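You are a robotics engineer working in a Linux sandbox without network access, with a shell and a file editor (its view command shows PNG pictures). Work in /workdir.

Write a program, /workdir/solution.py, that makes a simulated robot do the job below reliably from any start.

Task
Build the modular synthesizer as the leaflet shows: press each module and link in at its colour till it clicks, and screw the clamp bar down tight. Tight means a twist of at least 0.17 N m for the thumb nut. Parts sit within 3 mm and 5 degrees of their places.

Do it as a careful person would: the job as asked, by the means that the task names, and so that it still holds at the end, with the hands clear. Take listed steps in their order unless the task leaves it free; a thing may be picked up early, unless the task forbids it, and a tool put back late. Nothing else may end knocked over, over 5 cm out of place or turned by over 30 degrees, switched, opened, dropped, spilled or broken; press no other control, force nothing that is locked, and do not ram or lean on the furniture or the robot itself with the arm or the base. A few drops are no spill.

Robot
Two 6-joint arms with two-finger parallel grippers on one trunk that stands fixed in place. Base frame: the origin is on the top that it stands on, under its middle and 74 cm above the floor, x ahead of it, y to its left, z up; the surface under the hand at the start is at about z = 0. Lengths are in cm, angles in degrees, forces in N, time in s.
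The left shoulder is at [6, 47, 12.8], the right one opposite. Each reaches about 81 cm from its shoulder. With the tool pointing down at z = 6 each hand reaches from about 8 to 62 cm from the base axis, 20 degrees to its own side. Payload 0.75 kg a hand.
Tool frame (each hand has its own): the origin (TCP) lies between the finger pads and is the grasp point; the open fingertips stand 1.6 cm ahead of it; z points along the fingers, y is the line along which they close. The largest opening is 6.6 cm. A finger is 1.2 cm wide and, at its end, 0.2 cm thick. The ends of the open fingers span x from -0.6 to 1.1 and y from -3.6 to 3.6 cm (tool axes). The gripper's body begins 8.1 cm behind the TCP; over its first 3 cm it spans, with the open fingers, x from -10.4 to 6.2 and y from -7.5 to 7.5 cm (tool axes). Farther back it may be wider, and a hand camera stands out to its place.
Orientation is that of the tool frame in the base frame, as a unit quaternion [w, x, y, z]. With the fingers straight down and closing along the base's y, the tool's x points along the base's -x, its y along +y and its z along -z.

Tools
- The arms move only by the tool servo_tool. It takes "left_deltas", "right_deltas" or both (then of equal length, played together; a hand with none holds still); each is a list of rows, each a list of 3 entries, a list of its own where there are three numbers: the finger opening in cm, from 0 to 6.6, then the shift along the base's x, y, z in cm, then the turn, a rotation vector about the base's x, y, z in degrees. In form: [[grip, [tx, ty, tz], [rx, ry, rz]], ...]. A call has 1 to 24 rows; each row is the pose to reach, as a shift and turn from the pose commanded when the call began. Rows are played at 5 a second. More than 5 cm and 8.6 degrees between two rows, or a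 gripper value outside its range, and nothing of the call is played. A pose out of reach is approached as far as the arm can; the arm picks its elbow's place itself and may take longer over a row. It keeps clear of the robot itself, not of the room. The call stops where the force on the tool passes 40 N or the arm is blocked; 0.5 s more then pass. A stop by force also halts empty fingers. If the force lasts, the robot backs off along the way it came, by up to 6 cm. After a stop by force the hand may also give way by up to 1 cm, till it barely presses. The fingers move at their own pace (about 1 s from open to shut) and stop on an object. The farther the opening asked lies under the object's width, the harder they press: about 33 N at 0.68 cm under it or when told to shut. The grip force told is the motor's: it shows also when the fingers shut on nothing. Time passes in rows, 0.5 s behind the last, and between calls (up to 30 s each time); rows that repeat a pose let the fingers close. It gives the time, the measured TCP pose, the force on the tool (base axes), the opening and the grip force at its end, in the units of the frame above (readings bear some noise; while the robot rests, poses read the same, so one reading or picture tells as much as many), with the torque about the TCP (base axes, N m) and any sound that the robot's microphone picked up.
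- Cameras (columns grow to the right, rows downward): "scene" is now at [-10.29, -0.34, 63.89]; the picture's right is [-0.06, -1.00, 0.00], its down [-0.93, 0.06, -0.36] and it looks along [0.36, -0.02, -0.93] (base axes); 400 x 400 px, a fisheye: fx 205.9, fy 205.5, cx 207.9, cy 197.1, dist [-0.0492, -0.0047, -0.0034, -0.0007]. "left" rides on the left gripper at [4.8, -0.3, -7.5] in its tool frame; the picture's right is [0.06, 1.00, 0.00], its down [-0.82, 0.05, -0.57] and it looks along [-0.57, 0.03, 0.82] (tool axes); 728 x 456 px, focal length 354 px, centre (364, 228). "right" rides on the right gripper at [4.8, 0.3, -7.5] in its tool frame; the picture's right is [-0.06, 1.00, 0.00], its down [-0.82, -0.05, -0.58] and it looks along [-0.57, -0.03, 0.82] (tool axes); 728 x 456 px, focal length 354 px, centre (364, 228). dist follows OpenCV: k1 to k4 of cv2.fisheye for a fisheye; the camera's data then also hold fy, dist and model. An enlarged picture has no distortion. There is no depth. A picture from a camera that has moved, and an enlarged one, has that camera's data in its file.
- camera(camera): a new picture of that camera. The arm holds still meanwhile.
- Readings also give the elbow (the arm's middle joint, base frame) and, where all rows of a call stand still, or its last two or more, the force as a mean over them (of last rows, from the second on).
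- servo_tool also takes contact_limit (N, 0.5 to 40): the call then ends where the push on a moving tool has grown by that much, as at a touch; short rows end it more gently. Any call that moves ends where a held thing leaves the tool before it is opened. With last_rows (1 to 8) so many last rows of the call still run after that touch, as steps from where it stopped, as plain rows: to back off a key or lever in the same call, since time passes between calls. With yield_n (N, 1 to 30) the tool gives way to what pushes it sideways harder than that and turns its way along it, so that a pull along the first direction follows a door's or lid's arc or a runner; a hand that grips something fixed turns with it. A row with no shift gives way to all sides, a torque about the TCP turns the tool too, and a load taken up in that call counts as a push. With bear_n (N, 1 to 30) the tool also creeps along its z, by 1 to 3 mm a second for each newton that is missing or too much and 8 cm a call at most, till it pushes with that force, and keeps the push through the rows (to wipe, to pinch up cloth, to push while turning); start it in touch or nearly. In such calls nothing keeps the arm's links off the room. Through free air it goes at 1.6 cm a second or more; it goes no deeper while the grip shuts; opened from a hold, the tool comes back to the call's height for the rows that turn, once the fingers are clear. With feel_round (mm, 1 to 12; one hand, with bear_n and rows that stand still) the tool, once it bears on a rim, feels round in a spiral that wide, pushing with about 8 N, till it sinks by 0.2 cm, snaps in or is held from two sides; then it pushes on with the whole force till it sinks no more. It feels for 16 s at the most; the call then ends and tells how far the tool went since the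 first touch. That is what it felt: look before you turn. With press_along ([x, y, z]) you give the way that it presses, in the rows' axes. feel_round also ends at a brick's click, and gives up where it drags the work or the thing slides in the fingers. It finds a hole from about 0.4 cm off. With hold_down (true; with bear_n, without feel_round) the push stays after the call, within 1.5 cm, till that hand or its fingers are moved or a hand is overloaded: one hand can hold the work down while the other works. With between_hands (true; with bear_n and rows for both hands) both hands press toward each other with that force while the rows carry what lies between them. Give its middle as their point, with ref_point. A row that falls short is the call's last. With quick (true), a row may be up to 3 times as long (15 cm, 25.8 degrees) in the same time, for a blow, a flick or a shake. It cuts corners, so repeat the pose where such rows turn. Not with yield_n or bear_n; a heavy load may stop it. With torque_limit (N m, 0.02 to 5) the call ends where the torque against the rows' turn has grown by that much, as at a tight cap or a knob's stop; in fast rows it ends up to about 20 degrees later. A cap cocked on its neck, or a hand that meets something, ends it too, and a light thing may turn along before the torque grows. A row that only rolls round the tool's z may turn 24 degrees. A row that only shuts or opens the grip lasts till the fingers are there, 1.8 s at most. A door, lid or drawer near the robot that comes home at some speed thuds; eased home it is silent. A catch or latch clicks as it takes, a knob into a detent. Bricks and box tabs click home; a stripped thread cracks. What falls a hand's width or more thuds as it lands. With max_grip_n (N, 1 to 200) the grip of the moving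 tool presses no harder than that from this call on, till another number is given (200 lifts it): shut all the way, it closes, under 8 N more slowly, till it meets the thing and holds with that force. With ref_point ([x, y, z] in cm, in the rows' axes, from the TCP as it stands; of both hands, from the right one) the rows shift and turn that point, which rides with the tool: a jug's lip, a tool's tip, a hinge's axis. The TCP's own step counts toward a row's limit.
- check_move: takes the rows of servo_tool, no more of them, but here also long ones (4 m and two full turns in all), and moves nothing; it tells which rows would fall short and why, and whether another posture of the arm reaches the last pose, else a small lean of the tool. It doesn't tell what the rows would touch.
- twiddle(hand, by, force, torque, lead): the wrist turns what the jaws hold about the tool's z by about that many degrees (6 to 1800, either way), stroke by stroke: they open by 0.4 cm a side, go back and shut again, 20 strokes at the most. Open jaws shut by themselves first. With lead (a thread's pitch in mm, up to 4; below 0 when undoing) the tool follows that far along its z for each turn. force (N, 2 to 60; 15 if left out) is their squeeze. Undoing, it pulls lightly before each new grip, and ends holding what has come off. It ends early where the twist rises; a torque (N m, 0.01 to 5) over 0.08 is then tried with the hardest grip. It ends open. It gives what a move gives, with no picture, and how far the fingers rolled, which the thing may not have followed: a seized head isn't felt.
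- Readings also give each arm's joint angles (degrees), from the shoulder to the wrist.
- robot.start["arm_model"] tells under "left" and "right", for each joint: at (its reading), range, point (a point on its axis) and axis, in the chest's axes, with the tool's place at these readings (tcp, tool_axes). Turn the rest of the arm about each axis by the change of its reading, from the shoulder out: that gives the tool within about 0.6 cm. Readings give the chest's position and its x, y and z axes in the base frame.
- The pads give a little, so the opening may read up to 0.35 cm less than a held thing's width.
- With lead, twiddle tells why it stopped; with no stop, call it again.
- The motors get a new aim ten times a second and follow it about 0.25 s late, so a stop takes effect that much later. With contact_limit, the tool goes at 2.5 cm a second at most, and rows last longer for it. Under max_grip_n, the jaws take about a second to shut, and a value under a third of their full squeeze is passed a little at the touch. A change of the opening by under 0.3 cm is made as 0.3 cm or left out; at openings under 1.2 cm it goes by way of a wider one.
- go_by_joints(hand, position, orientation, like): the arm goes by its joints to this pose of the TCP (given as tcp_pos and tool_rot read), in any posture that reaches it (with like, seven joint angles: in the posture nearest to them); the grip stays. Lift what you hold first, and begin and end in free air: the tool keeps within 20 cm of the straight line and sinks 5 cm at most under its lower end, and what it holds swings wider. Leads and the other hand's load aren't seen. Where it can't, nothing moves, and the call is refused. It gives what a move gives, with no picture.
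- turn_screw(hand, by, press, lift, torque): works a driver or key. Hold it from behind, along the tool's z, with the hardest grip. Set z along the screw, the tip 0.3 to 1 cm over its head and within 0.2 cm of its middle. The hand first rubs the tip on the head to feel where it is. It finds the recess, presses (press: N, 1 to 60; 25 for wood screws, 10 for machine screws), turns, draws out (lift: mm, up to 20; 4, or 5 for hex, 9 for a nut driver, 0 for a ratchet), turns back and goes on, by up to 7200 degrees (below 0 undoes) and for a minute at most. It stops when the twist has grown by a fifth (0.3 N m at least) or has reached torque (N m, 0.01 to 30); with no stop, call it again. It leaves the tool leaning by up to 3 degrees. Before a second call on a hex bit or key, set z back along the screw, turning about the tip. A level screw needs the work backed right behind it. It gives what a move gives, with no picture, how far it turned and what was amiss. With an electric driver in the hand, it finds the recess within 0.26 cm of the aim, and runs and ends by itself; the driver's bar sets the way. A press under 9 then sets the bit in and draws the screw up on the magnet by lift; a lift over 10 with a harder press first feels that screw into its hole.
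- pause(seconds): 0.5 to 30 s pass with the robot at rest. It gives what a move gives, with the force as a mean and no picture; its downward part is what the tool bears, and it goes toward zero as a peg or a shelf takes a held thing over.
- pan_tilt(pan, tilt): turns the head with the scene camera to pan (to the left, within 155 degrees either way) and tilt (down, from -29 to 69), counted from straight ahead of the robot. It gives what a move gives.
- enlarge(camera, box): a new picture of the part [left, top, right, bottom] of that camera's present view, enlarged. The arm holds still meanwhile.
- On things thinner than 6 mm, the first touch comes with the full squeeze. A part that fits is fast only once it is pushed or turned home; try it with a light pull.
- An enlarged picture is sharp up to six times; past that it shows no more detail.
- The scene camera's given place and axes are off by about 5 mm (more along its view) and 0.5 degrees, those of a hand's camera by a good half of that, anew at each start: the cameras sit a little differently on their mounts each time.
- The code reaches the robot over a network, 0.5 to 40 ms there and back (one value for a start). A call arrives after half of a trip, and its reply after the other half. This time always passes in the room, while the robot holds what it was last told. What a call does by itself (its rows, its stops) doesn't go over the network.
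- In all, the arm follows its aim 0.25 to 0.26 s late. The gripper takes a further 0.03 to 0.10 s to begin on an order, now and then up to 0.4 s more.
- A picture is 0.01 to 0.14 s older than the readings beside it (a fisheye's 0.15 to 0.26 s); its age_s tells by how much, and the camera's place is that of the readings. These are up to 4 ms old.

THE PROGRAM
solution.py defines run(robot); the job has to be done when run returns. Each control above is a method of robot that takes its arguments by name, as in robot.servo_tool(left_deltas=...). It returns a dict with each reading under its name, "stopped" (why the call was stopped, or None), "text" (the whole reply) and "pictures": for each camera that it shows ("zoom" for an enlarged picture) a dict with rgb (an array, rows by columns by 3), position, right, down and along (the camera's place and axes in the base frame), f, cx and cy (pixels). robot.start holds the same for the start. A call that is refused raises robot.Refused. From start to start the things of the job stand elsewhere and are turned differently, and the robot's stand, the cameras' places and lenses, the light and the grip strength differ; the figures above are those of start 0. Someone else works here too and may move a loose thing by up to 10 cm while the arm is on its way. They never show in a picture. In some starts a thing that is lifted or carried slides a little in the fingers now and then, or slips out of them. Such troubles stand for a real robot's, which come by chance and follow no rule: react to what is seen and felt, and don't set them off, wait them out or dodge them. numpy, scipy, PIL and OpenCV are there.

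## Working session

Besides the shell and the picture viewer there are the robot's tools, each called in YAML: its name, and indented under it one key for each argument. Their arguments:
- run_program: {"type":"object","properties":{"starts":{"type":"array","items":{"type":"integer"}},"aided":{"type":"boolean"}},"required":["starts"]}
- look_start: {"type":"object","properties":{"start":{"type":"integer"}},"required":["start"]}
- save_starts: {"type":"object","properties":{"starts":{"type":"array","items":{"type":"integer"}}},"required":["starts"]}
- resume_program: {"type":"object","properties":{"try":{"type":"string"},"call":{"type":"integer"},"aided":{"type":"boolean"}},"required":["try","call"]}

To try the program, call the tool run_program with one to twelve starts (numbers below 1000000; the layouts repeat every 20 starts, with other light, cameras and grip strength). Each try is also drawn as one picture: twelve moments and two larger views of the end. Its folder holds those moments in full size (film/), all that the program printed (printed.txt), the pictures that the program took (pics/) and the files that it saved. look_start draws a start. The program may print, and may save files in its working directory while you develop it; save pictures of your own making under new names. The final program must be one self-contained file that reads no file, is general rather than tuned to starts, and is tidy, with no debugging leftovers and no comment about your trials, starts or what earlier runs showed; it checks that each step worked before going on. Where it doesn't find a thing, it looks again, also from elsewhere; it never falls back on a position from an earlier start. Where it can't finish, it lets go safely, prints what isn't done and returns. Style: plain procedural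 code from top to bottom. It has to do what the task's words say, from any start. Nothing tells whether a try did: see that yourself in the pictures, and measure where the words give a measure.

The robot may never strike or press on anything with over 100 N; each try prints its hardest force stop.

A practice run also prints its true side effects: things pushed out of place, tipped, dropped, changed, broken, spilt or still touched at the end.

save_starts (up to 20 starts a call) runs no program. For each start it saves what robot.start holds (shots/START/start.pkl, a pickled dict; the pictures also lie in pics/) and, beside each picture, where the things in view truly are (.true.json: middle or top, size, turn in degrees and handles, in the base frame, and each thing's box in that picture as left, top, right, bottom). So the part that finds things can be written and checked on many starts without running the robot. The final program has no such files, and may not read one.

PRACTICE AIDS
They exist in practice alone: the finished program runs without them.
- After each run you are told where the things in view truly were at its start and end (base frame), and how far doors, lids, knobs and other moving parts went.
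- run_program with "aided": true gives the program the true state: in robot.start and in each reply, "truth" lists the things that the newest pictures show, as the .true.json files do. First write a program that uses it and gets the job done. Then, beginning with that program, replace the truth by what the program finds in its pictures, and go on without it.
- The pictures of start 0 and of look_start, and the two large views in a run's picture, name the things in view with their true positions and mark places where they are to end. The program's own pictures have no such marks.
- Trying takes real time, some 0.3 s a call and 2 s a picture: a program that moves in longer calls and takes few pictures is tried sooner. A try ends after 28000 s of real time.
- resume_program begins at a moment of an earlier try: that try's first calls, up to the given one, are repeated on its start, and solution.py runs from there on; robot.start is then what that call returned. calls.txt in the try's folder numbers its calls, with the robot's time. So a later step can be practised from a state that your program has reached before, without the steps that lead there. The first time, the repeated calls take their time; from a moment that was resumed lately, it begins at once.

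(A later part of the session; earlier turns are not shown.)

```bash
cd /workdir && cat dev/e_move.py dev/h2_fasten.py dev/i_job.py
```

```text
# ---------------------------------------------------------------- moving

OPEN = 6.6
ROWS = 12
STIFFNESS = np.array([50, 260, 230, 30, 70, 11])  # of the joints, in N m a radian
BODY_SKIN = cloud(HAND_BODY, 1.6)
FINGER_SKIN = np.concatenate([points[(points[:, 2] > low) & (points[:, 2] <= high)]
                              for low, high, spacing in ((0.3, 2, 0.15), (-1.5, 0.3, 0.4), (-9, -1.5, 1.1))
                              for points in [cloud(finger_solids(FINGER, 0.02), spacing)]])


class Mishap(Exception):
    """A step that didn't work out and has to be begun anew."""


def take(world, reply):
    """Note the readings of a reply."""
    for arm in world.arms:
        if f"{arm.name}_tcp_pos" in reply:
            read = shift(*reply[f"{arm.name}_tcp_pos"])
            read[:3, :3] = Rotation.from_quat(np.roll(reply[f"{arm.name}_tool_rot"], -1)).as_matrix()
            arm.joints, arm.width = solve(arm, read), reply[f"{arm.name}_width"]
            arm.force = np.array(reply.get(f"{arm.name}_mean force") or reply[f"{arm.name}_contact_force"])
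            arm.torque, arm.pose = np.array(reply[f"{arm.name}_ft_torque"]), pose_at(arm, arm.joints)
            if arm.load:
                arm.load.pose = arm.pose @ arm.carried
    heard = reply.get("text", "").partition("heard:")[2].split("\n")[0]
    world.popped |= "pop" in heard
    world.clicked = "click" in heard or "snap" in heard or (world.clicked and "pop" not in heard)
    return reply


def play(world, arm, path, touching=False, ease=1.0):
    """Lead the joints through these angles, each ahead by its friction; tells whether the arm was stopped.

    The command keeps its lead over the aim. Afterwards the aim follows the readings, unless the arm is touching.
    """
    for first in range(0, len(path), ROWS):
        steps, last, way, start = [np.zeros(6)], arm.aim, arm.way, forward(arm, arm.command)
        for joints in path[first:first + ROWS]:
            moving = (np.abs(joints - last) > 0.06) & (ease > 0)
            arm.way, last = np.where(moving, np.sign(joints - last), arm.way), np.where(moving, joints, last)
            command = arm.command + joints - arm.aim + ease * (arm.way - way) * friction(arm, joints)
            step = gap(start, forward(arm, command))
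            count = int(max(size((step - steps[-1])[:3]) / 4.8, size((step - steps[-1])[3:]) / 8.2)) + 1
            steps += list(np.linspace(steps[-1], step, count + 1)[1:])
        rows = [[float(arm.grip), step[:3].tolist(), step[3:].tolist()] for step in steps[1:]]
        reply = take(world, world.robot.servo_tool(**{f"{arm.name}_deltas": rows}))
        if reply["stopped"] or "out of reach" in reply["text"]:
            arm.aim, arm.command, arm.way, arm.unsure = arm.joints, arm.joints, np.zeros(6), True
            return True
        trust = 0.0 if touching else 0.7 if len(path) < 4 else 1.0
        arm.aim, arm.command = joints + trust * (arm.joints - joints), command
    return False


def renew_command(world, arm):
    """A stop leaves the commanded pose uncertain; ordering it outright makes it known again."""
    pose = forward(arm, arm.command)
    orientation = np.roll(Rotation.from_matrix(pose[:3, :3]).as_quat(), 1)
    posture = np.insert(arm.command, 2, 0)
    with contextlib.suppress(world.robot.Refused):
        take(world, world.robot.go_by_joints(hand=arm.name, position=pose[:3, 3].tolist(),
                                             orientation=orientation.tolist(), like=posture.tolist()))
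    arm.aim, arm.unsure = arm.joints, False


def slacken(world, arm):
    """Take back the command's lead for friction, so that the arm doesn't pull at what the fingers hold."""
    goal = arm.aim
    arm.aim, arm.way = goal + arm.way * friction(arm, goal), np.zeros(6)
    play(world, arm, [goal], touching=True, ease=0.0)


def friction(arm, joints):
    """By how many degrees each joint trails its command; the shoulder's share grows with the arm's reach."""
    reach = size((links(arm, joints)[4][:3, 3] - arm.shoulder)[:2])
    return np.array([0.22, 0.014 * reach, 0.22, 0.12, 0.15, 0.2])


def divide(arm, corners, stride):
    """Steps from one set of joint angles to the next, over which the tool goes about a stride and turns little."""
    path = []
    for start, end in zip(corners, corners[1:]):
        poses = [forward(arm, start + (end - start) * share) for share in np.linspace(0, 1, 9)]
        steps = [gap(*pair) for pair in zip(poses, poses[1:])]
        count = 8 * max(max(size(step[:3]) / stride, size(step[3:]) / 6) for step in steps)
        path += list(np.linspace(start, end, int(count) + 2)[1:])
    return path


def straight(world, arm, goal, stride=1.2, **options):
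    """Move the tool along a line."""
    start = pose_at(arm, arm.aim)
    step = gap(start, goal)
    count = int(max(size(step[:3]) / stride, size(step[3:]) / 5)) + 1
    path = [joints_for(arm, moved(start, step * (k + 1) / count)) for k in range(count)]
    if not np.isfinite(strain(np.array(path), -3)).all():
        raise Mishap(f"the {arm.name} hand can't reach that far")
    return play(world, arm, path + path[-1:], **options)


def off_by(arm, goal):
    """How far the fingertips are from a goal; the height counts by half, and a degree like 0.7 mm."""
    step = gap(arm.pose, goal)
    return max(size(step[:2]), abs(step[2]) / 2, 0.07 * size(step[3:]))


def settle(world, arm, goal, within_cm=0.1, tries=6):
    """Move along a line through free air and correct till the readings agree."""
    for attempt in range(tries):
        if off_by(arm, goal) < within_cm:
            return
        if straight(world, arm, goal, ease=0.8 ** attempt):
            raise Mishap(f"the {arm.name} hand was stopped")
    if off_by(arm, goal) > 0.5:
        raise Mishap(f"the {arm.name} hand didn't get there")


def lower(world, arm, tool, start, end, firmly_under=-np.inf, enough=-np.inf):
    """Sink from one height over a tool pose to another, or till something holds the tool up; tells where it got."""
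    for height in np.linspace(start, end, int((start - end) / 0.35) + 2)[1:]:
        stopped = straight(world, arm, shift(z=height) @ tool, touching=True)
        reached = arm.pose[2, 3] - tool[2, 3]
        pushing = arm.force[2] > (12.0 if reached < firmly_under else 7.5)
        if stopped or reached < enough or reached - height > (0.35 if pushing else 1.3):
            break
    if reached > height:
        straight(world, arm, shift(z=reached) @ tool, touching=True, ease=0.0)
    return reached


def bear_down(world, arm, tool, force):
    """Aim the soft joints so far past a tool pose that they push straight down with this force."""
    joints = joints_for(arm, shift(z=arm.pose[2, 3] - tool[2, 3]) @ tool)
    torques = np.degrees(jacobian(arm, joints)[2]) / 100 * -force
    return play(world, arm, [joints + np.degrees(torques / STIFFNESS)] * 2, touching=True, ease=0.0)


def fingers(world, arm, opening, touching=False):
    arm.grip = float(np.clip(opening, 0, OPEN))
    play(world, arm, [arm.aim] * 3, touching)


def holding(arm):
    return arm.hold.width - 0.45 < arm.width < arm.hold.width + 0.3


def hand_skin(width):
    """Points on the hand at this opening, and the distance that each should keep."""
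    points = np.concatenate([FINGER_SKIN + np.sign(FINGER_SKIN) * (0, width / 2, 0), BODY_SKIN])
    from_tips = np.maximum(np.abs(points - (0, 0, 1.6)) - (1, width / 2 + 0.5, 1), 0)
    return points, 0.08 + 0.06 * np.linalg.norm(from_tips, axis=1)


def load_skin(arm):
    """The same for a hand together with what it holds."""
    points, margins = hand_skin(arm.width)
    return np.concatenate([points, apply(arm.carried, arm.load.skin)]), np.append(margins, [0.2] * len(arm.load.skin))


def room(things, arm, pose, skin):
    """By how much the hand and the forearm keep more than their distance from these things."""
    frames = links(arm, solve(arm, pose))
    points = np.concatenate([apply(pose, skin[0]), np.linspace(frames[2][:3, 3], frames[4][:3, 3], 8)])
    return (clearance(things, points, 6.0) - np.append(skin[1], [5.0] * 8)).min()


def travel(world, arm, goal):
    """Take the hand, with what it holds, to a pose by a way that keeps clear of everything."""
    things, start, end = standing(world), arm.aim, joints_for(arm, goal)
    if not np.isfinite(strain(end, -3)):
        raise Mishap(f"the {arm.name} hand can't reach that far")
    skin = load_skin(arm) if arm.load else hand_skin(max(arm.width, arm.grip))
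    ends = [room(things, arm, pose_at(arm, joints), skin) for joints in (start, end)]
    best = (-np.inf, None)
    for up, tuck in ((0, 0), (8, 0), (16, 6), (14, 22), (28, 14), (36, 36), (52, 50)):
        lift = np.array([0, -up, tuck, 0, 0, 0])
        corners = [start, np.clip(start + lift, LOW, HIGH), np.clip(end + lift, LOW, HIGH), end] if up else [start, end]
        path = divide(arm, corners, 3.0)
        ramp = 0.5 * np.arange(len(path))
        due = np.minimum(np.minimum(ends[0] + ramp, ends[1] + ramp[::-1]), 2.5)
        rooms = np.array([room(things, arm, pose_at(arm, joints), skin) for joints in path])
        best = max(best, ((rooms - due).min(), path, rooms.min()), key=lambda entry: entry[0])
        if best[0] > -0.1:
            break
    if best[2] < min(*ends, 0) - 0.3:
        raise Mishap(f"no clear way for the {arm.name} hand")
    if play(world, arm, best[1] + best[1][-1:]):
        dropped = arm.load and not holding(arm)
        raise Mishap("it has slipped out of the fingers" if dropped else f"the {arm.name} hand was stopped on its way")


def park(world, arm, x=24):
    """Take a hand aside, out of the other's way and out of the head camera's view."""
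    goal = shift(x, 1.22 * arm.shoulder[1], 30) @ DOWN
    if off_by(arm, goal) > 3:
        travel(world, arm, goal)
    if arm.unsure:
        renew_command(world, arm)


def call_up(world, arm):
    """Only one hand works at a time."""
    for other in world.arms:
        if other is not arm or arm.unsure:
            park(world, other)

# ---------------------------------------------------------------- pressing and screwing

THREAD, LEAD = 0.58, 0.1  # how far a nut has to go down its stud, and how far it goes in a turn
TIGHT, AIMED_TWIST, RESISTING = 0.17, 0.25, 0.07  # N m


def confirm(world, arm, part):
    """Make sure by a look that a part sits in its seat."""
    part.pose = seat = world.case.pose @ part.seat
    look(world, arm, part)
    if part.sighted < 10:
        look_at(world, middle(part), 16, focus=part)
    if part.match < 0.4 or size(gap(seat, part.pose)[:3]) > 0.45 or angle(seat[:3, 2], part.pose[:3, 2]) > 5:
        raise Mishap("it doesn't sit right")


def press(world, part):
    """Push a part home with the shut fingertips, harder and harder till it clicks."""
    top, options = apply(shift(z=LET_GO[part.kind]) @ part.seat, (0, 0, part.shape.high[2])), []
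    for arm, yaw in itertools.product(world.arms, range(0, 360, 90)):
        place = shift(*top) @ turn(z=yaw) @ DOWN @ shift(-0.3, 0, -1.6)
        tool = world.case.pose @ place
        spare = room(standing(world, part), arm, tool, hand_skin(0))
        cost = max(strain(joints_for(arm, shift(z=z) @ tool), 2) for z in (0, 3))
        options.append((cost + size(arm.pose[:3, 3] - tool[:3, 3]) / 100 + (spare < 0.1) * (5 - spare), arm, place))
    cost, arm, place = min(options, key=lambda entry: entry[0])
    if not np.isfinite(cost):
        raise Mishap("neither hand can stand over it")
    call_up(world, arm)
    fingers(world, arm, 0)
    travel(world, arm, shift(z=3.0) @ world.case.pose @ place)
    home_in(world, arm, world.case, lambda: shift(z=2.0) @ world.case.pose @ place)
    sight(world, arm, part)
    if part.kind == "link" and size(gap(world.case.pose @ part.seat, part.pose)[:2]) > 0.45:
        raise Mishap("it stands beside its seat")
    tool = world.case.pose @ place
    settle(world, arm, shift(z=1.3) @ tool)
    lower(world, arm, tool, 1.3, -LET_GO[part.kind] - 0.5)
    for force in range(9, 33 if part.was_home else 46, 3):
        if world.clicked or arm.pose[2, 3] < tool[2, 3] - LET_GO[part.kind] - 0.6 or bear_down(world, arm, tool, force):
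            break
    straight(world, arm, shift(z=2.0) @ tool)
    if not (world.clicked or part.was_home):
        raise Mishap("it didn't click")
    confirm(world, arm, part)


def turning_range(world, arm, tool):
    """The widest span of the last joint's angle over which the hand stands clear at a nut."""
    things, skin, now = [t for t in standing(world) if t.kind != "nut"], hand_skin(3.5), joints_for(arm, tool)[5]
    angles = np.arange(LOW[5] + 4, HIGH[5] - 4, 10)
    clear = [room(things, arm, tool @ turn(z=roll - now), skin) > 0 for roll in angles]
    spans = itertools.groupby(zip(angles, clear), lambda entry: entry[1])
    widest = max(([roll for roll, _ in span] for free, span in spans if free), key=len, default=[])
    if len(widest) < 5:
        raise Mishap("there is no room to turn it")
    return widest[0], widest[-1]


def roll_to(world, arm, roll):
    """Turn the last joint alone."""
    path = np.linspace(arm.aim, np.append(arm.aim[:5], roll), int(abs(roll - arm.aim[5]) / 7) + 2)[1:]
    if play(world, arm, path, touching=True):
        raise Mishap("the wrist was stopped")


def stroke(world, part, last):
    """Turn the held nut on till the wrist is at its last angle or the nut stands; tells the hardest twist that it took.

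    The twist is what the wrist's torque has beyond its usual value, which is the joint's own friction.
    Fingers that slip on a tight nut roll off it sideways.
    """
    arm, twists, free = part.arm, [0.0], part.arm.pose[:2, 3]
    slacken(world, arm)
    while (arm.aim[5] < last - 1 and np.mean(twists[-2:]) < AIMED_TWIST
           and sum(twist > RESISTING for twist in twists) < 10):
        step = min(4 if max(twists[-3:]) > RESISTING else 18, last - arm.aim[5])
        roll_to(world, arm, arm.aim[5] + step)
        part.turned += step
        part.torques.append(arm.torque[2])
        twists.append(arm.torque[2] - np.median(part.torques[:30]))
        if max(twists) < RESISTING:
            free = arm.pose[:2, 3]
        if not holding(arm) or (max(twists) > 1.5 * RESISTING and size(arm.pose[:2, 3] - free) > 0.45):
            break
    return max(np.convolve(twists, (0.5, 0.5)))


def start_thread(world, part):
    """Give a nut that has just been set on its stud the first stroke."""
    arm = part.arm
    part.hold, part.turned, part.torques, arm.load = arm.hold, 0.0, [], None
    stroke(world, part, turning_range(world, arm, arm.pose)[1])


def screw(world, part):
    """Run a nut down its stud, stroke by stroke, till it takes more than the twist that is asked for."""
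    def tool(roll):
        part.pose = world.case.pose @ part.seat @ shift(z=max(THREAD - LEAD * part.turned / 360, 0))
        pose = part.pose @ part.hold.pose
        return pose @ turn(z=roll - joints_for(arm, pose)[5])

    arm, twists, opening = part.arm, [], part.hold.width + SIDE_ROOM
    first, last = turning_range(world, arm, tool(0))
    call_up(world, arm)
    arm.hold = part.hold
    fingers(world, arm, opening)
    travel(world, arm, shift(z=STAND_OFF) @ tool(first))
    home_in(world, arm, world.case, lambda: shift(z=2) @ tool(first))
    settle(world, arm, tool(first))
    for _ in range(int(3200 / (last - first))):
        home_in(world, arm, world.case, lambda: tool(first))
        fingers(world, arm, 0, touching=True)
        if not holding(arm):
            raise Mishap("the fingers missed it")
        twists.append(stroke(world, part, last))
        if twists[-1] >= AIMED_TWIST or sum(twist > TIGHT for twist in twists) > 2:
            break
        fingers(world, arm, opening, touching=True)
        roll_to(world, arm, first)
        arm.aim = arm.joints
    let_go(world, arm)
    if max(twists) < TIGHT:
        raise Mishap("it doesn't get tight")
    confirm(world, arm, part)
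    print(f"{part.name}: tight at {max(twists):.2f} N m")


# ---------------------------------------------------------------- the job


def connect(robot):
    """The robot, the things that stand fixed and the parts, whose places aren't known yet."""
    world = SimpleNamespace(robot=robot, arms=[], clutter=[], clicked=False, popped=False,
                            head=SimpleNamespace(tint=np.ones(3)))
    for name in ("left", "right"):
        shoulder = np.add(robot.start["chest position"], robot.start["arm_model"][name]["point"][1])
        world.arms.append(SimpleNamespace(name=name, shoulder=shoulder, errors=np.zeros(9), way=np.zeros(6), grip=OPEN,
                                          doubt=np.diag(ERRORS_AT_START ** 2), load=None, unsure=True, tint=np.ones(3)))
    take(world, robot.start)
    for arm in world.arms:
        arm.aim = arm.looked_at = arm.joints
        arm.command = solve(arm, shift(*arm.pose[:3, 3] + 0.6 * UP) @ DOWN)
        arm.mount = inverse(arm.pose) @ camera_pose(robot.start["pictures"][arm.name])
    world.table = new_thing("table", "table", [("table", block((-15, 62), both(72), (-20, 0)))], np.eye(4))
    world.stand = new_thing("stand", "stand", stand_solids(), np.eye(4))
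    world.board = new_thing("board", "board", board_solids())
    world.leaflet = new_thing("leaflet", "leaflet", leaflet_solids())
    world.case = new_thing("case", "case", case_solids())
    world.parts = [world.case]
    seats = ([(f"{colour} module", "module", module_solids(colour), shift((bay - 1.5) * PITCH))
              for bay, colour in enumerate(MODULES)]
             + [("clamp bar", "bar", bar_solids(), shift(0, STUD_Y, PANEL))]
             + [(f"{side} thumb nut", "nut", nut_solids(), shift(x, STUD_Y, PANEL + BAR_HEIGHT))
                for side, x in zip(("left", "right"), both(STUD_X))]
             + [(f"{colour} link", "link", link_solids(colour), shift((1 - place) * PITCH, JACK_ROW, JACK_TOP))
                for place, colour in enumerate(LINKS)])
    for name, kind, solids, seat in seats:
        world.parts.append(new_thing(name, kind, solids))
        world.parts[-1].seat = seat
    return world


def find_all(world, view):
    """Find the kit in a view from the head: the large things first, and last those that are easily mistaken."""
    if not (find_board(world, view) and find_part(world, view, world.case)):
        raise Mishap("the board with the case can't be found")
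    for kinds in (("bar",), ("module",), ("link", "nut")):
        if "link" in kinds:
            find_clutter(world, view)
        for part in sorted(world.parts, key=lambda part: "white" in part.name):
            if part.kind in kinds:
                find_part(world, view, part)


def calibrate(world, arm):
    """Let a hand learn where its camera sits and where it truly is."""
    for x in (9, 6, 13):
        call_up(world, arm)
        travel(world, arm, shift(x, 0.47 * arm.shoulder[1], 18) @ DOWN)
        if find_mount(world, arm):
            break
    for distance, skip in ((30, 0), (22, 3)):
        look_at(world, middle(world.case) + 2 * UP, distance, skip, [arm])


def get_bearings(world):
    """Raise the hands, find the kit and calibrate both hands; failing that, look again with the head turned."""
    for arm in world.arms:
        play(world, arm, divide(arm, [arm.joints, np.clip(arm.joints + (0, -14, 10, 0, 0, 0), LOW, HIGH)], 3.0))
    for pan, tilt, aside in ((0, 62, 24), (6, 58, 4), (-6, 65, 4)):
        try:
            aim_head(world, pan, tilt)
            find_all(world, survey(world, aside))
            for arm in world.arms:
                calibrate(world, arm)
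            return True
        except (Mishap, world.robot.Refused) as trouble:
            print(f"Getting its bearings: {trouble}")
    return False


def in_seat(world, part):
    """Whether a close look shows a part in its seat, be it not yet home."""
    known, part.pose = part.pose, world.case.pose @ shift(z=LET_GO[part.kind] / 2) @ part.seat
    view = look_at(world, middle(part), 13 + 0.5 * part.span)
    for height in (LET_GO[part.kind], 0):
        part.pose = world.case.pose @ shift(z=height) @ part.seat
        fit([view], standing(world), [part], [(part, doubt_of(part))])
        tell_ends(world, view, part)
        merit(world, view, part)
        miss = gap(world.case.pose @ part.seat, part.pose)
        if seen_well(part) and size(miss[:2]) < 0.4 and miss[2] < LET_GO[part.kind] + 0.25 and size(miss[3:]) < 10:
            return True
    part.pose = known
    return False


def draw_back(world):
    """Take the hands off whatever they are close to."""
    for arm in world.arms:
        if arm.load and not holding(arm):
            arm.load.pose, arm.load = None, None
        if arm.load and room(standing(world), arm, arm.pose, load_skin(arm)) < 1.0:
            straight(world, arm, shift(z=LIFT[arm.load.kind]) @ arm.pose)
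        elif not arm.load and room(standing(world), arm, arm.pose, hand_skin(arm.width)) < 1.0:
            let_go(world, arm)


def recover(world):
    """After a mishap: draw back, look over the table anew and lay down what a hand still holds."""
    draw_back(world)
    review(world, survey(world))
    for arm in world.arms:
        if arm.load:
            put_back(world, arm)


def fit_part(world, part):
    """Bring a part to its seat and fasten it there, beginning anew after a mishap; tells whether that worked."""
    tried, placed, world.clicked = [], part.was_home, False
    for attempt in range(10):
        try:
            if attempt:
                recover(world)
            if not (placed and in_seat(world, part)):
                placed = part.was_home = False
                carry(world, part, tried)
                placed = True
                if part.kind == "nut":
                    start_thread(world, part)
                let_go(world, part.arm, LET_GO_ROOM[part.kind])
            if part.kind == "nut":
                screw(world, part)
            elif part.kind == "bar":
                confirm(world, part.arm, part)
            else:
                press(world, part)
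            return True
        except (Mishap, world.robot.Refused) as trouble:
            print(f"{part.name}: {trouble}")
            part.mishaps += 1
    return False


def mark(world, part, fitted):
    """A fitted part counts as one with the case."""
    part.fitted, part.was_home, part.pose = fitted, True, world.case.pose @ part.seat
    world.case.solids = case_solids() + [(colour, apply(other.seat, corners)) for other in world.parts if other.fitted
                                         for colour, corners in other.solids if colour != "tin"]
    world.case.shape = shape(world.case.solids)


def assemble(world):
    """Fit the parts in the leaflet's order; after a pop, those of the same kind are pressed home once more."""
    for _ in range(3 * len(world.parts)):
        part = next((part for part in world.parts[1:] if not part.fitted), None)
        if part is None or not fit_part(world, part):
            return
        for other in world.parts:
            if world.popped and other.fitted and other.kind == part.kind != "nut":
                mark(world, other, False)
        mark(world, part, True)
        world.popped = False


def wind_up(world):
    """Lay down what a hand still holds and take both hands clear."""
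    for _ in range(3):
        with contextlib.suppress(Mishap, world.robot.Refused):
            draw_back(world)
            for arm in world.arms:
                if arm.load:
                    put_back(world, arm)
                park(world, arm)
            return


def run(robot):
    world = connect(robot)
    if get_bearings(world):
        assemble(world)
    wind_up(world)
    left = [part.name for part in world.parts[1:] if not part.fitted]
    print("Not done: " + ", ".join(left) if left else "All parts are fitted.")
```

```bash
cd /workdir && cat dev/f_look.py dev/z_debug.py
```

```text
# ---------------------------------------------------------------- looking

# Spreads of an arm's errors: at the start, and by how much they change over a long move.
ERRORS_AT_START = np.array([1.2, 0.5, 0.6, 3.0, 1.3, 2.0, 0.7, 0.7, 0.3])
ERRORS_DRIFT = np.array([0.15, 0.15, 0.15, 0.4, 0.35, 0.3, 0.12, 0.12, 0.08])


def camera_pose(picture):
    pose = shift(*picture["position"])
    axes = np.column_stack([picture[axis] for axis in ("right", "down", "along")])
    pose[:3, :3] = Rotation.from_matrix(axes).as_matrix()
    return pose


def enlarge_scene(world, point, half):
    """An enlargement of the head camera's picture about a point."""
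    lens = world.head.lens
    x, y, z = apply(inverse(world.head.pose), point)
    slant = np.arctan2(np.hypot(x, y), z)
    slant *= 1 + sum(k * slant ** (2 * n + 2) for n, k in enumerate(lens["dist"]))
    spot = unit(np.array([x, y])) * slant * (lens["f"], lens["fy"]) + (lens["cx"], lens["cy"])
    spot = np.clip(spot, half, np.array(lens["rgb"].shape[1::-1]) - half)
    return world.robot.enlarge(camera="scene", box=np.append(spot - half, spot + half).tolist())["pictures"]["zoom"]


def aim_head(world, pan, tilt):
    take(world, world.robot.pan_tilt(pan=pan, tilt=tilt))
    take(world, world.robot.pause(seconds=0.5))
    world.head.lens = world.robot.camera(camera="scene")["pictures"]["scene"]
    world.head.pose = camera_pose(world.head.lens)


def survey(world, aside=24):
    """A view of the whole table from the head, with the hands out of the way."""
    for arm in world.arms:
        park(world, arm, aside)
    picture = stitch([enlarge_scene(world, (x, y, 0), 54) for x in (37, 13) for y in (31, -1, -33)])
    world.head.tint = colour_cast(picture["rgb"], world.head.tint)
    return develop(picture, world.head, np.eye(4), world.head.tint)


def hand_view(world, arm):
    picture = take(world, world.robot.camera(camera=arm.name))["pictures"][arm.name]
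    arm.tint = colour_cast(picture["rgb"], arm.tint)
    view = develop(picture, arm, arm.mount, arm.tint)
    view.riders = [(shape(finger_solids(FINGER_SHADE, arm.width)), np.eye(4))]
    return view


def find_mount(world, arm):
    """The open fingertips show where the camera truly sits on the hand."""
    roots = finger_solids(((-1.0, (-2, 2), (0.3, 2.2)), (-3.0, (-3, 2), (0.3, 3))), arm.width)
    tips = new_thing("fingers", "fingers", finger_solids(FINGER_TIP, arm.width, "hole") + roots, np.eye(4))
    view, camera = hand_view(world, arm), SimpleNamespace(pose=arm.mount)
    view.body, view.mount, view.riders = camera, np.eye(4), []
    changes = np.array([shift(*step) for step in itertools.product(np.arange(-1, 1.01, 0.12), repeat=3)])
    camera.pose = inverse(changes[rate(view, outline(view, [], [tips]), changes).argmax()]) @ camera.pose
    fit([view], [], [tips], [(camera, spreads(0.3, 0.3, 0.3, 0.3))], (8, 4, 3), [arm.mount])
    if tips.match > 0.7:
        arm.mount = camera.pose
    return tips.match > 0.7


def in_view(world, view):
    things = [thing for thing in standing(world) if thing.kind in MIDDLES or thing is world.board]
    for thing in things:
        thing.sighted, thing.match = len(outline(view, standing(world), [thing]).owner), 0.0
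    return [thing for thing in things if thing.sighted >= 12]


def register(world, arm, view, focus):
    """Fit the hand and the things in its view to each other, and learn the arm's errors from that."""
    way = np.abs(arm.joints - arm.looked_at).max()
    arm.doubt, arm.looked_at = arm.doubt + np.diag(ERRORS_DRIFT ** 2) * np.clip(way / 30, 0.15, 1), arm.joints
    effect = np.column_stack([jacobian(arm, arm.joints), np.eye(6)[:, :3]])
    doubt, expected, wanted = effect @ arm.doubt @ effect.T, arm.pose, in_view(world, view)
    if not wanted:
        return
    before = [thing.pose for thing in wanted]
    swivel(view, standing(world), wanted, np.clip(2.5 * np.sqrt(np.trace(doubt[3:, 3:])), 1.8, 9))
    left = fit([view], standing(world), wanted, [(arm, doubt)] + [(thing, doubt_of(thing)) for thing in wanted],
               (12, 7, 4, 3), [expected] + before)[:6, :6]
    for thing, pose in zip(wanted, before):
        if thing.match < 0.35 or not (thing is focus or thing is world.case):
            thing.pose = pose
    if sum(thing.sighted * thing.match for thing in wanted) > 0.35 * sum(thing.sighted for thing in wanted):
        gain, seen = arm.doubt @ effect.T @ np.linalg.inv(doubt), arm.pose
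        for _ in range(2):
            arm.errors = arm.errors + gain @ gap(pose_at(arm, arm.joints), seen)
        arm.doubt = arm.doubt - gain @ (doubt - left) @ gain.T
    arm.pose = pose_at(arm, arm.joints)


def look(world, arm, focus=None):
    """Take a picture with a hand's camera and bring up to date how it holds its load, where it is and what it sees."""
    view, load = hand_view(world, arm), arm.load
    if load:
        axes = block_diag(arm.pose[:3, :3], arm.pose[:3, :3])
        doubt = axes @ np.diag(np.square([0.25, 0.1, 0.25, 2, 6, 2])) @ axes.T
        fit([view], standing(world), [load], [(load, doubt)], (14, 8, 4, 3))
        load.likeness = likeness(view, standing(world), load)
        arm.carried = inverse(arm.pose) @ load.pose
        view.riders.append((load.shape, arm.carried))
    register(world, arm, view, focus)
    if load:
        load.pose = arm.pose @ arm.carried
    return view


def misjudged(world, arm):
    """By how much the head camera sees the load lie aside of where its hand takes it to be, reckoned from the case."""
    load, case, head, believed = arm.load, world.case, SimpleNamespace(pose=world.head.pose), arm.load.pose
    view = develop(enlarge_scene(world, (middle(load) + middle(case)) / 2, 40), head, np.eye(4), world.head.tint)
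    hand = SimpleNamespace(shape=shape(HAND_BODY + finger_solids(FINGER_SHADE, arm.width)), pose=arm.pose)
    things = standing(world) + [hand]
    fit([view], things + [load], [case], [(head, spreads(0.3, 0.3, 0.3, 0.3))], (12, 7, 4))
    if case.sighted > 150 and case.match < 0.25:
        raise Mishap("the case isn't where it was")
    free = [(head, spreads(0.1, 0.1, 0.1, 0.1)), (load, spreads(0.25, 0.04, 0.4, 0.5))]
    fit([view], things, [case, load], free, (9, 5, 3))
    miss, load.pose = gap(believed, load.pose)[:3] * (1, 1, 0), believed
    return miss * (load.sighted > 20 and load.match > 0.5 and case.sighted > 60 and case.match > 0.4)


def viewpoints(world, arm, point, distance):
    """Poses from which a hand's camera has a point in plain view, the easiest first."""
    target = arm.mount[:3, 3] + turn(y=-19)[:3, 2] * distance
    poses = np.array([shift(*point) @ turn(z=yaw) @ turn(y=lean) @ DOWN @ shift(*-target)
                      for yaw in range(0, 360, 30) for lean in (-24, -10, 5, 20, 40)])
    joints, eyes = joints_for(arm, poses), (poses @ arm.mount)[:, :3, 3]
    slants = np.degrees(np.arccos(unit(eyes - point)[:, 2]))
    costs = strain(joints, 5) + ((slants - 28) / 15) ** 2 + np.abs(joints - arm.joints).max(1) / 200
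    things, skin = standing(world), hand_skin(OPEN)
    big = [thing for thing in things if thing.kind not in MIDDLES or size(middle(thing) - point) > 2]
    for index in np.argsort(costs)[:np.isfinite(costs).sum()]:
        if (cast(big, eyes[index], unit(point - eyes[index])[None])[0][0] > distance - 2
                and room(things, arm, poses[index], skin) > 0.8):
            yield poses[index]


def look_at(world, point, distance, skip=0, arms=None, focus=None):
    """Look at a point with the nearer hand that can; skip passes over the easiest viewpoints."""
    for arm in arms or sorted(world.arms, key=lambda arm: size(arm.shoulder - point)):
        poses = list(itertools.islice(viewpoints(world, arm, point, distance), skip + 1))
        if poses:
            call_up(world, arm)
            if arm.grip < OPEN:
                fingers(world, arm, OPEN)
            travel(world, arm, poses[-1])
            return look(world, arm, focus)
    raise Mishap("neither hand can get a view")


def inspect(world, part):
    """Take a close look at a loose part and settle how it lies; False if it isn't about where it was."""
    spot, glimpsed = middle(part), False
    for attempt in range(4):
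        view = look_at(world, spot, 13 + 0.7 * part.span, 4 * ((attempt + part.mishaps) % 4), focus=part)
        plain = tell_ends(world, view, part)
        known = (merit(world, view, part), part.pose, part.sighted, part.match, part.likeness)
        if part.kind in ("link", "nut") or not seen_well(part):
            if hunt(world, view, part, foot(part), 0.8, askew(part)) < 1.05 * known[0] or not seen_well(part):
                _, part.pose, part.sighted, part.match, part.likeness = known
            plain = tell_ends(world, view, part)
        if seen_well(part) and part.match < 0.8 and mistaken(world, view, part):
            return False
        glimpsed |= seen_well(part)
        if (seen_well(part) and plain) or (attempt and not glimpsed):
            break
    return glimpsed


def review(world, view):
    """Find anew, in a view from the head, whatever isn't where it was last seen."""
    lost = []
    for part in world.parts:
        if part.fitted or any(arm.load is part for arm in world.arms):
            continue
        known = part.pose
        if known is not None:
            fit([view], standing(world), [part], [(part, doubt_of(part))])
            merit(world, view, part)
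            part.pose = known
        if known is None or (part.sighted >= 10 and part.match + part.likeness < 0.8):
            lost.append((part, known))
            part.pose = known if part is world.case else None
    for part, known in lost:
        if not find_part(world, view, part) and part is world.case:
            part.pose = known


def hidden_spots(world, eye, spots):
    """Those of these spots that can't be seen from a standpoint."""
    return cast(standing(world), eye, unit(spots - eye))[0] < np.linalg.norm(spots - eye, axis=1)


def search_by_hand(world, part):
    """Look with the hands' cameras into the case and wherever else the head can't see, the nearest places first."""
    spots = np.array([(x, y, floor(world, (x, y, 0)) + 0.6)
                      for x in np.arange(4, 48, 1.5) for y in np.arange(-45, 45, 1.5)])
    spots = spots[(clearance(standing(world), spots) > 0.4) & hidden_spots(world, world.head.pose[:3, 3], spots)]
    centre = middle(world.case)
    spots = np.vstack([centre + 4 * UP, spots[np.argsort(np.linalg.norm(spots - centre, axis=1))]])
    for _ in range(10):
        away = np.linalg.norm(spots - spots[0], axis=1)
        unseen = away > 3
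        with contextlib.suppress(Mishap):
            view = look_at(world, spots[0], 24, part.mishaps)
            if find_part(world, view, part) and inspect(world, part):
                return True
            unseen &= hidden_spots(world, camera_of(view)[:3, 3], spots) | (away > 10)
        part.pose, spots = None, spots[unseen]
        if not len(spots):
            break
    return False


def locate(world, part):
    """Find a loose part: where it was last seen, else anywhere on the table."""
    for aside in (None, 24, 4):
        if aside:
            for other in (part, *look_alikes(world, part)):
                other.pose = other.pose if other.fitted else None
            review(world, survey(world, aside))
        if part.pose is not None and inspect(world, part):
            return
    part.pose = None
    if not search_by_hand(world, part):
        raise Mishap("it can't be found")


# ================================================================ DEV ONLY
import time, traceback, pickle, builtins, functools
np.set_printoptions(precision=2, suppress=True, linewidth=200)
DBG = SimpleNamespace(calls=0, log=None, truth={}, world=None, t=0, depth=0, looks=0, shown=[])


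def print(*a):
    DBG.log.write(f"[{DBG.calls} {DBG.t:.0f}s] " + "  " * DBG.depth + " ".join(str(x) for x in a) + "\n"); DBG.log.flush()
    if str(a[0]).startswith(("Not", "All", "!", "Stopped")) or (len(a) == 1 and ": " in str(a[0])):
        if a not in DBG.shown: builtins.print(*a)
        DBG.shown.append(a)


class Spy:
    def __init__(self, robot):
        self.r, self.start, self.Refused = robot, robot.start, robot.Refused

    def __getattr__(self, name):
        def call(**k):
            o = getattr(self.r, name)(**k)
            DBG.grip = max(o.get("left_grip_force", 0), o.get("right_grip_force", 0))
            DBG.calls += 1; DBG.t = o.get("time_s", DBG.t)
            for t in o.get("truth") or []:
                DBG.truth.setdefault(t["name"], {})
            if o.get("truth"):
                for n in {t["name"] for t in o["truth"]}:
                    DBG.truth[n] = [t for t in o["truth"] if t["name"] == n]
            odd = [l for l in o.get("text", "").split("\n") if not l.startswith(("left_", "right_", "time_s", "chest", "head pan", "truth"))]
            DBG.odd = [l for l in odd if l.strip() and 'joints allow' not in l] if name == "servo_tool" else ""
            if name not in ("camera", "enlarge") and (o.get("stopped") or name == "twiddle" or any(w in o.get("text", "") for w in ("heard", "felt", "sank"))):
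                print("   reply", name, [l for l in odd if "joints allow" not in l])
            return o
        return call


def truth_note(thing):
    key = {"case": "synthesizer case"}.get(thing.name, "nut" if thing.kind == "nut" else thing.name.split()[0] + (" shorting" if thing.kind == "link" else " "))
    found = [t for n, ts in DBG.truth.items() if key in n for t in ts]
    if not found or thing.kind not in MIDDLES:
        return ""
    t = min(found, key=lambda t: size(middle(thing) - t["centre"]))
    return f"err {middle(thing) - t['centre']} tilt {angle(thing.pose[:3, 2], UP):.0f}/{t['tilt']}"


def overlay(view, things, name):
    im = view.rgb.clip(0, 255).astype(np.uint8)
    for u in outline(view, things, [t for t in things if t.kind in MIDDLES or t.kind == "board"], 4).pixels:
        x, y = np.round(u).astype(int); im[y, x] = (0, 255, 255); im[min(y + 1, len(im) - 1), x] = (0, 255, 255)
    cv2.putText(im, name, (4, 16), cv2.FONT_HERSHEY_SIMPLEX, 0.55, (255, 255, 0), 2)
    cv2.imwrite(name + ".jpg", im[..., ::-1], [cv2.IMWRITE_JPEG_QUALITY, 90])


def traced(name, after=None):
    f = globals()[name]
    def g(*a, **k):
        if not after:
            print(name, *[getattr(x, "name", "") for x in a]); DBG.depth += 1
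        try:
            r = f(*a, **k)
        except Mishap as e:
            if not after: print("MISHAP", e)
            raise
        finally:
            if not after: DBG.depth -= 1
        if after: after(r, *a, **k)
        return r
    globals()[name] = g


def after_look(view, world, arm, *a, **k):
    riders, view.riders = view.riders, view.riders[:1]
    things = standing(world) + [arm.load] * bool(arm.load)
    overlay(view, things, f"L{DBG.calls:04d}")
    view.riders = riders
    with open("states.pkl", "ab") as f:
        pickle.dump(dict(call=DBG.calls, arm=arm.name, pose=arm.pose, mount=arm.mount, width=arm.width, tint=arm.tint, errors=[a.errors for a in world.arms], joints=[a.joints for a in world.arms],
                         load=arm.load and arm.load.name, board=world.board.pose, leaflet=world.leaflet.pose, clutter=[c.solids for c in world.clutter], parts={p.name: (p.pose, p.fitted) for p in world.parts}), f)
    print("look", arm.name, "err", arm.errors, "|", "; ".join(f"{t.name} {t.sighted}/{t.match:.2f}" + (" " + truth_note(t) if DBG.truth else "") for t in things if t.kind in MIDDLES and t.sighted >= 12),
          *(("| carried", gap(inverse(arm.hold.pose), arm.carried), f"w {arm.width} like {arm.load.likeness:.2f}") if arm.load else ()))


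def after_plan(m, world, part, *a, **k):
    print("plan", m and " > ".join(f"{x.arm.name[0]} w{x.hold.width} l{x.hold.lean} ({angle(-(x.start @ x.hold.pose)[:3, 2], UP):.0f}/{angle(-(x.end @ x.hold.pose)[:3, 2], UP):.0f}) from {x.start[:3, 3]} t{angle(x.start[:3, 2], UP):.0f} to {x.end[:3, 3]}" for x in m))


for name in "get_bearings survey carry locate inspect pick insert set_down put_back press screw fit_part recover in_seat confirm search_by_hand".split():
    if name in globals(): traced(name)
traced("look", after_look); traced("plan", after_plan)
traced("find_mount", lambda r, w, a: print("mount", a.name, r, a.mount[:3, 3]))
traced("connect", lambda w, r: setattr(DBG, "world", w))
traced("find_part", lambda r, w, v, p, *a: print("find", p.name, r, r and (middle(p), round(angle(p.pose[:3, 2], UP)), truth_note(p))))
traced("hunt", lambda r, w, v, p, *a: v.body is w.head or print("hunt", p.name, round(r), middle(p), "tilt", round(angle(p.pose[:3, 2], UP)), f"{p.sighted}/{p.match:.2f}/{p.likeness:.2f}"))
traced("settle", lambda r, w, a, g, *x, **k: off_by(a, g) > 0.12 and print("settle left", gap(a.pose, g), a.force))
traced("lower", lambda r, w, a, tool, *x: print("LOWER", a.load and a.load.name, round(r, 2), gap(tool, a.pose)[:2], "F", a.force[2]))
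traced("stroke", lambda r, w, p, last: print("STROKE", round(p.turned), round(r, 2), "idle", round(np.median(p.torques[:30]), 3), np.array(p.torques[-6:]) if r > 0.07 else "", "w", p.arm.width, "grip", DBG.grip, "case", w.case.pose[:2, 3], round(heading(w.case.pose[:3, 0]), 1)))
traced("turning_range", lambda r, w, a, t: print("range", a.name, r))
traced("bear_down", lambda r, w, a, t, f: (w.clicked or r) and print("PRESS", f, gap(t, a.pose)[:3], a.force, w.clicked))
traced("favour", lambda r, v, t, p, *a: print("favour", p.name, round(r, 2)))
traced("mistaken", lambda r, w, v, p: r and print("mistaken", p.name, middle(p)))
traced("relief", lambda r, v, p: print("relief", round(r, 2)))
real_develop = develop


def develop(*a):
    DBG.view = real_develop(*a)
    return DBG.view


def after_head(r, world, arm):
    hand = SimpleNamespace(shape=shape(HAND_BODY + finger_solids(FINGER_SHADE, arm.width)), pose=arm.pose, kind="hand")
    overlay(DBG.view, standing(world) + [arm.load, hand], f"H{DBG.calls:04d}")
    print("HEAD", arm.load.name, r[:2], f"{arm.load.sighted}/{arm.load.match:.2f} case {world.case.sighted}/{world.case.match:.2f}", *((truth_note(arm.load), truth_note(world.case)) if DBG.truth else ()))


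traced("misjudged", after_head)
traced("survey", lambda v, w, *a: cv2.imwrite(f"S{DBG.calls:04d}.jpg", v.rgb.clip(0, 255).astype(np.uint8)[..., ::-1]))
real_play = play


def play(world, arm, path, *a, **k):
    before = arm.joints
    r = real_play(world, arm, path, *a, **k)
    DBG.moves.write(f"[{DBG.calls}] {arm.name[0]} n{len(path)} q {arm.joints} want {path[-1] - before} left {path[-1] - arm.joints} = {gap(forward(arm, arm.joints), forward(arm, path[-1]))} F {arm.force} w {arm.width} {r or ''} {DBG.odd}\n"); DBG.moves.flush()
    return r


real_run = run


def run(robot):
    DBG.log, DBG.moves = open("log.txt", "w"), open("moves.txt", "w"); t0 = time.process_time()
    try:
        real_run(Spy(robot))
    except Exception:
        print("!", ''.join(l for l in traceback.format_exc().splitlines(True) if l.startswith(('  File','<run','Val','Typ','Ind','Key','Att','Nam','Ref','num','Zer')) and ', in g' not in l).replace('File "solution.py", line','')[-500:])
    print("! calls", DBG.calls, "cpu", round(time.process_time() - t0))
```

```bash
cd /workdir && cat /tmp/raw.py; python3 /tmp/raw.py link 028 030 2>&1 | tail -70
```

```text
import glob,re,collections,sys,numpy as np
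sys.path.insert(0,'/workdir'); import importlib.util
sp=importlib.util.spec_from_file_location('s','/workdir/old/final_v1.py'); S=importlib.util.module_from_spec(sp); sp.loader.exec_module(S)
from types import SimpleNamespace as N
arm=N(shoulder=np.array([6,47,12.8]))
for f in sorted(sum([glob.glob(f'/workdir/runs/{p}_*/log.txt') for p in sys.argv[2:]],[])):
    mv={}
    for l in open(f.replace('log','moves')):
        m=re.match(r'\[(\d+)\] (\w) n\d+ q \[([^\]]+)\].* F \[([^\]]+)\]',l)
        if m: mv[int(m.group(1))]=(np.array(m.group(3).split(),float),np.array(m.group(4).split(),float))
    cur=None
    for l in open(f):
        if re.search(r'\]\s+insert ',l): cur=[]; name=None; click=False
        elif cur is not None:
            if 'click' in l or 'snap' in l: click=True
            m=re.search(r'\[(\d+) .*LOWER (\w[\w ]+?) (-?[\d.]+) \[',l)
            if m:
                c=int(m.group(1)); name=m.group(2)
                z=[(S.forward(arm,mv[k][0])@S.shift(z=1.2))[2,3] for k in (c-1,c)]
                cur.append((float(m.group(3)),z,mv[c-1][1][2],mv[c][1][2],click))
            elif re.search(r'\]\s+(press|screw|confirm|recover|set_down) ',l):
                if name and name.split()[-1]==sys.argv[1] and len(cur)>1:
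                    print(f.split('/')[3],name.split()[0],' | '.join(f"{r:.2f} raw {z[0]-cur[-1][1][0]:.2f}/{z[1]-cur[-1][1][1]:.2f} F{a:.0f}/{b:.0f}{' C' if k else ''}" for r,z,a,b,k in cur))
                cur=None
028_start100 yellow 0.44 raw 0.70/0.72 F9/2 | -0.28 raw 0.00/0.00 F5/4
028_start101 yellow 0.19 raw 0.06/0.08 F9/2 | 0.10 raw 0.00/0.00 F13/7
028_start101 red 0.35 raw 0.54/0.46 F9/-0 | -0.13 raw 0.00/0.00 F6/2
028_start105 blue 0.22 raw 0.19/0.34 F3/-0 | 0.35 raw 0.32/0.33 F7/3 | 0.03 raw 0.00/0.00 F5/3
028_start107 yellow 0.34 raw 0.62/0.63 F10/3 | -0.29 raw 0.00/0.00 F4/3
028_start108 yellow 0.40 raw 0.54/0.51 F9/0 | -0.17 raw 0.00/0.00 F6/2
028_start110 yellow 0.26 raw 0.48/0.43 F8/1 | 0.41 raw 0.64/0.66 F9/2 | 0.14 raw 0.36/0.36 F8/1 | 0.36 raw 0.55/0.49 F9/1 | -0.21 raw 0.00/0.00 F3/2
028_start110 red 0.31 raw 0.61/0.62 F10/6 | 0.31 raw 0.61/0.62 F8/4 | -0.30 raw 0.00/0.00 F4/2
030_start112 yellow 0.23 raw 0.34/0.21 F5/-1 | 0.38 raw 0.48/0.51 F9/4 | 0.14 raw 0.26/0.21 F10/2 | -0.08 raw 0.00/0.00 F3/1
030_start117 blue 0.33 raw -0.11/0.63 F6/2 | 0.38 raw -0.08/0.66 F7/2 | -0.28 raw 0.00/0.00 F-2/2
030_start117 red 0.31 raw 0.32/0.33 F8/3 | 0.00 raw 0.00/0.00 F5/4
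```

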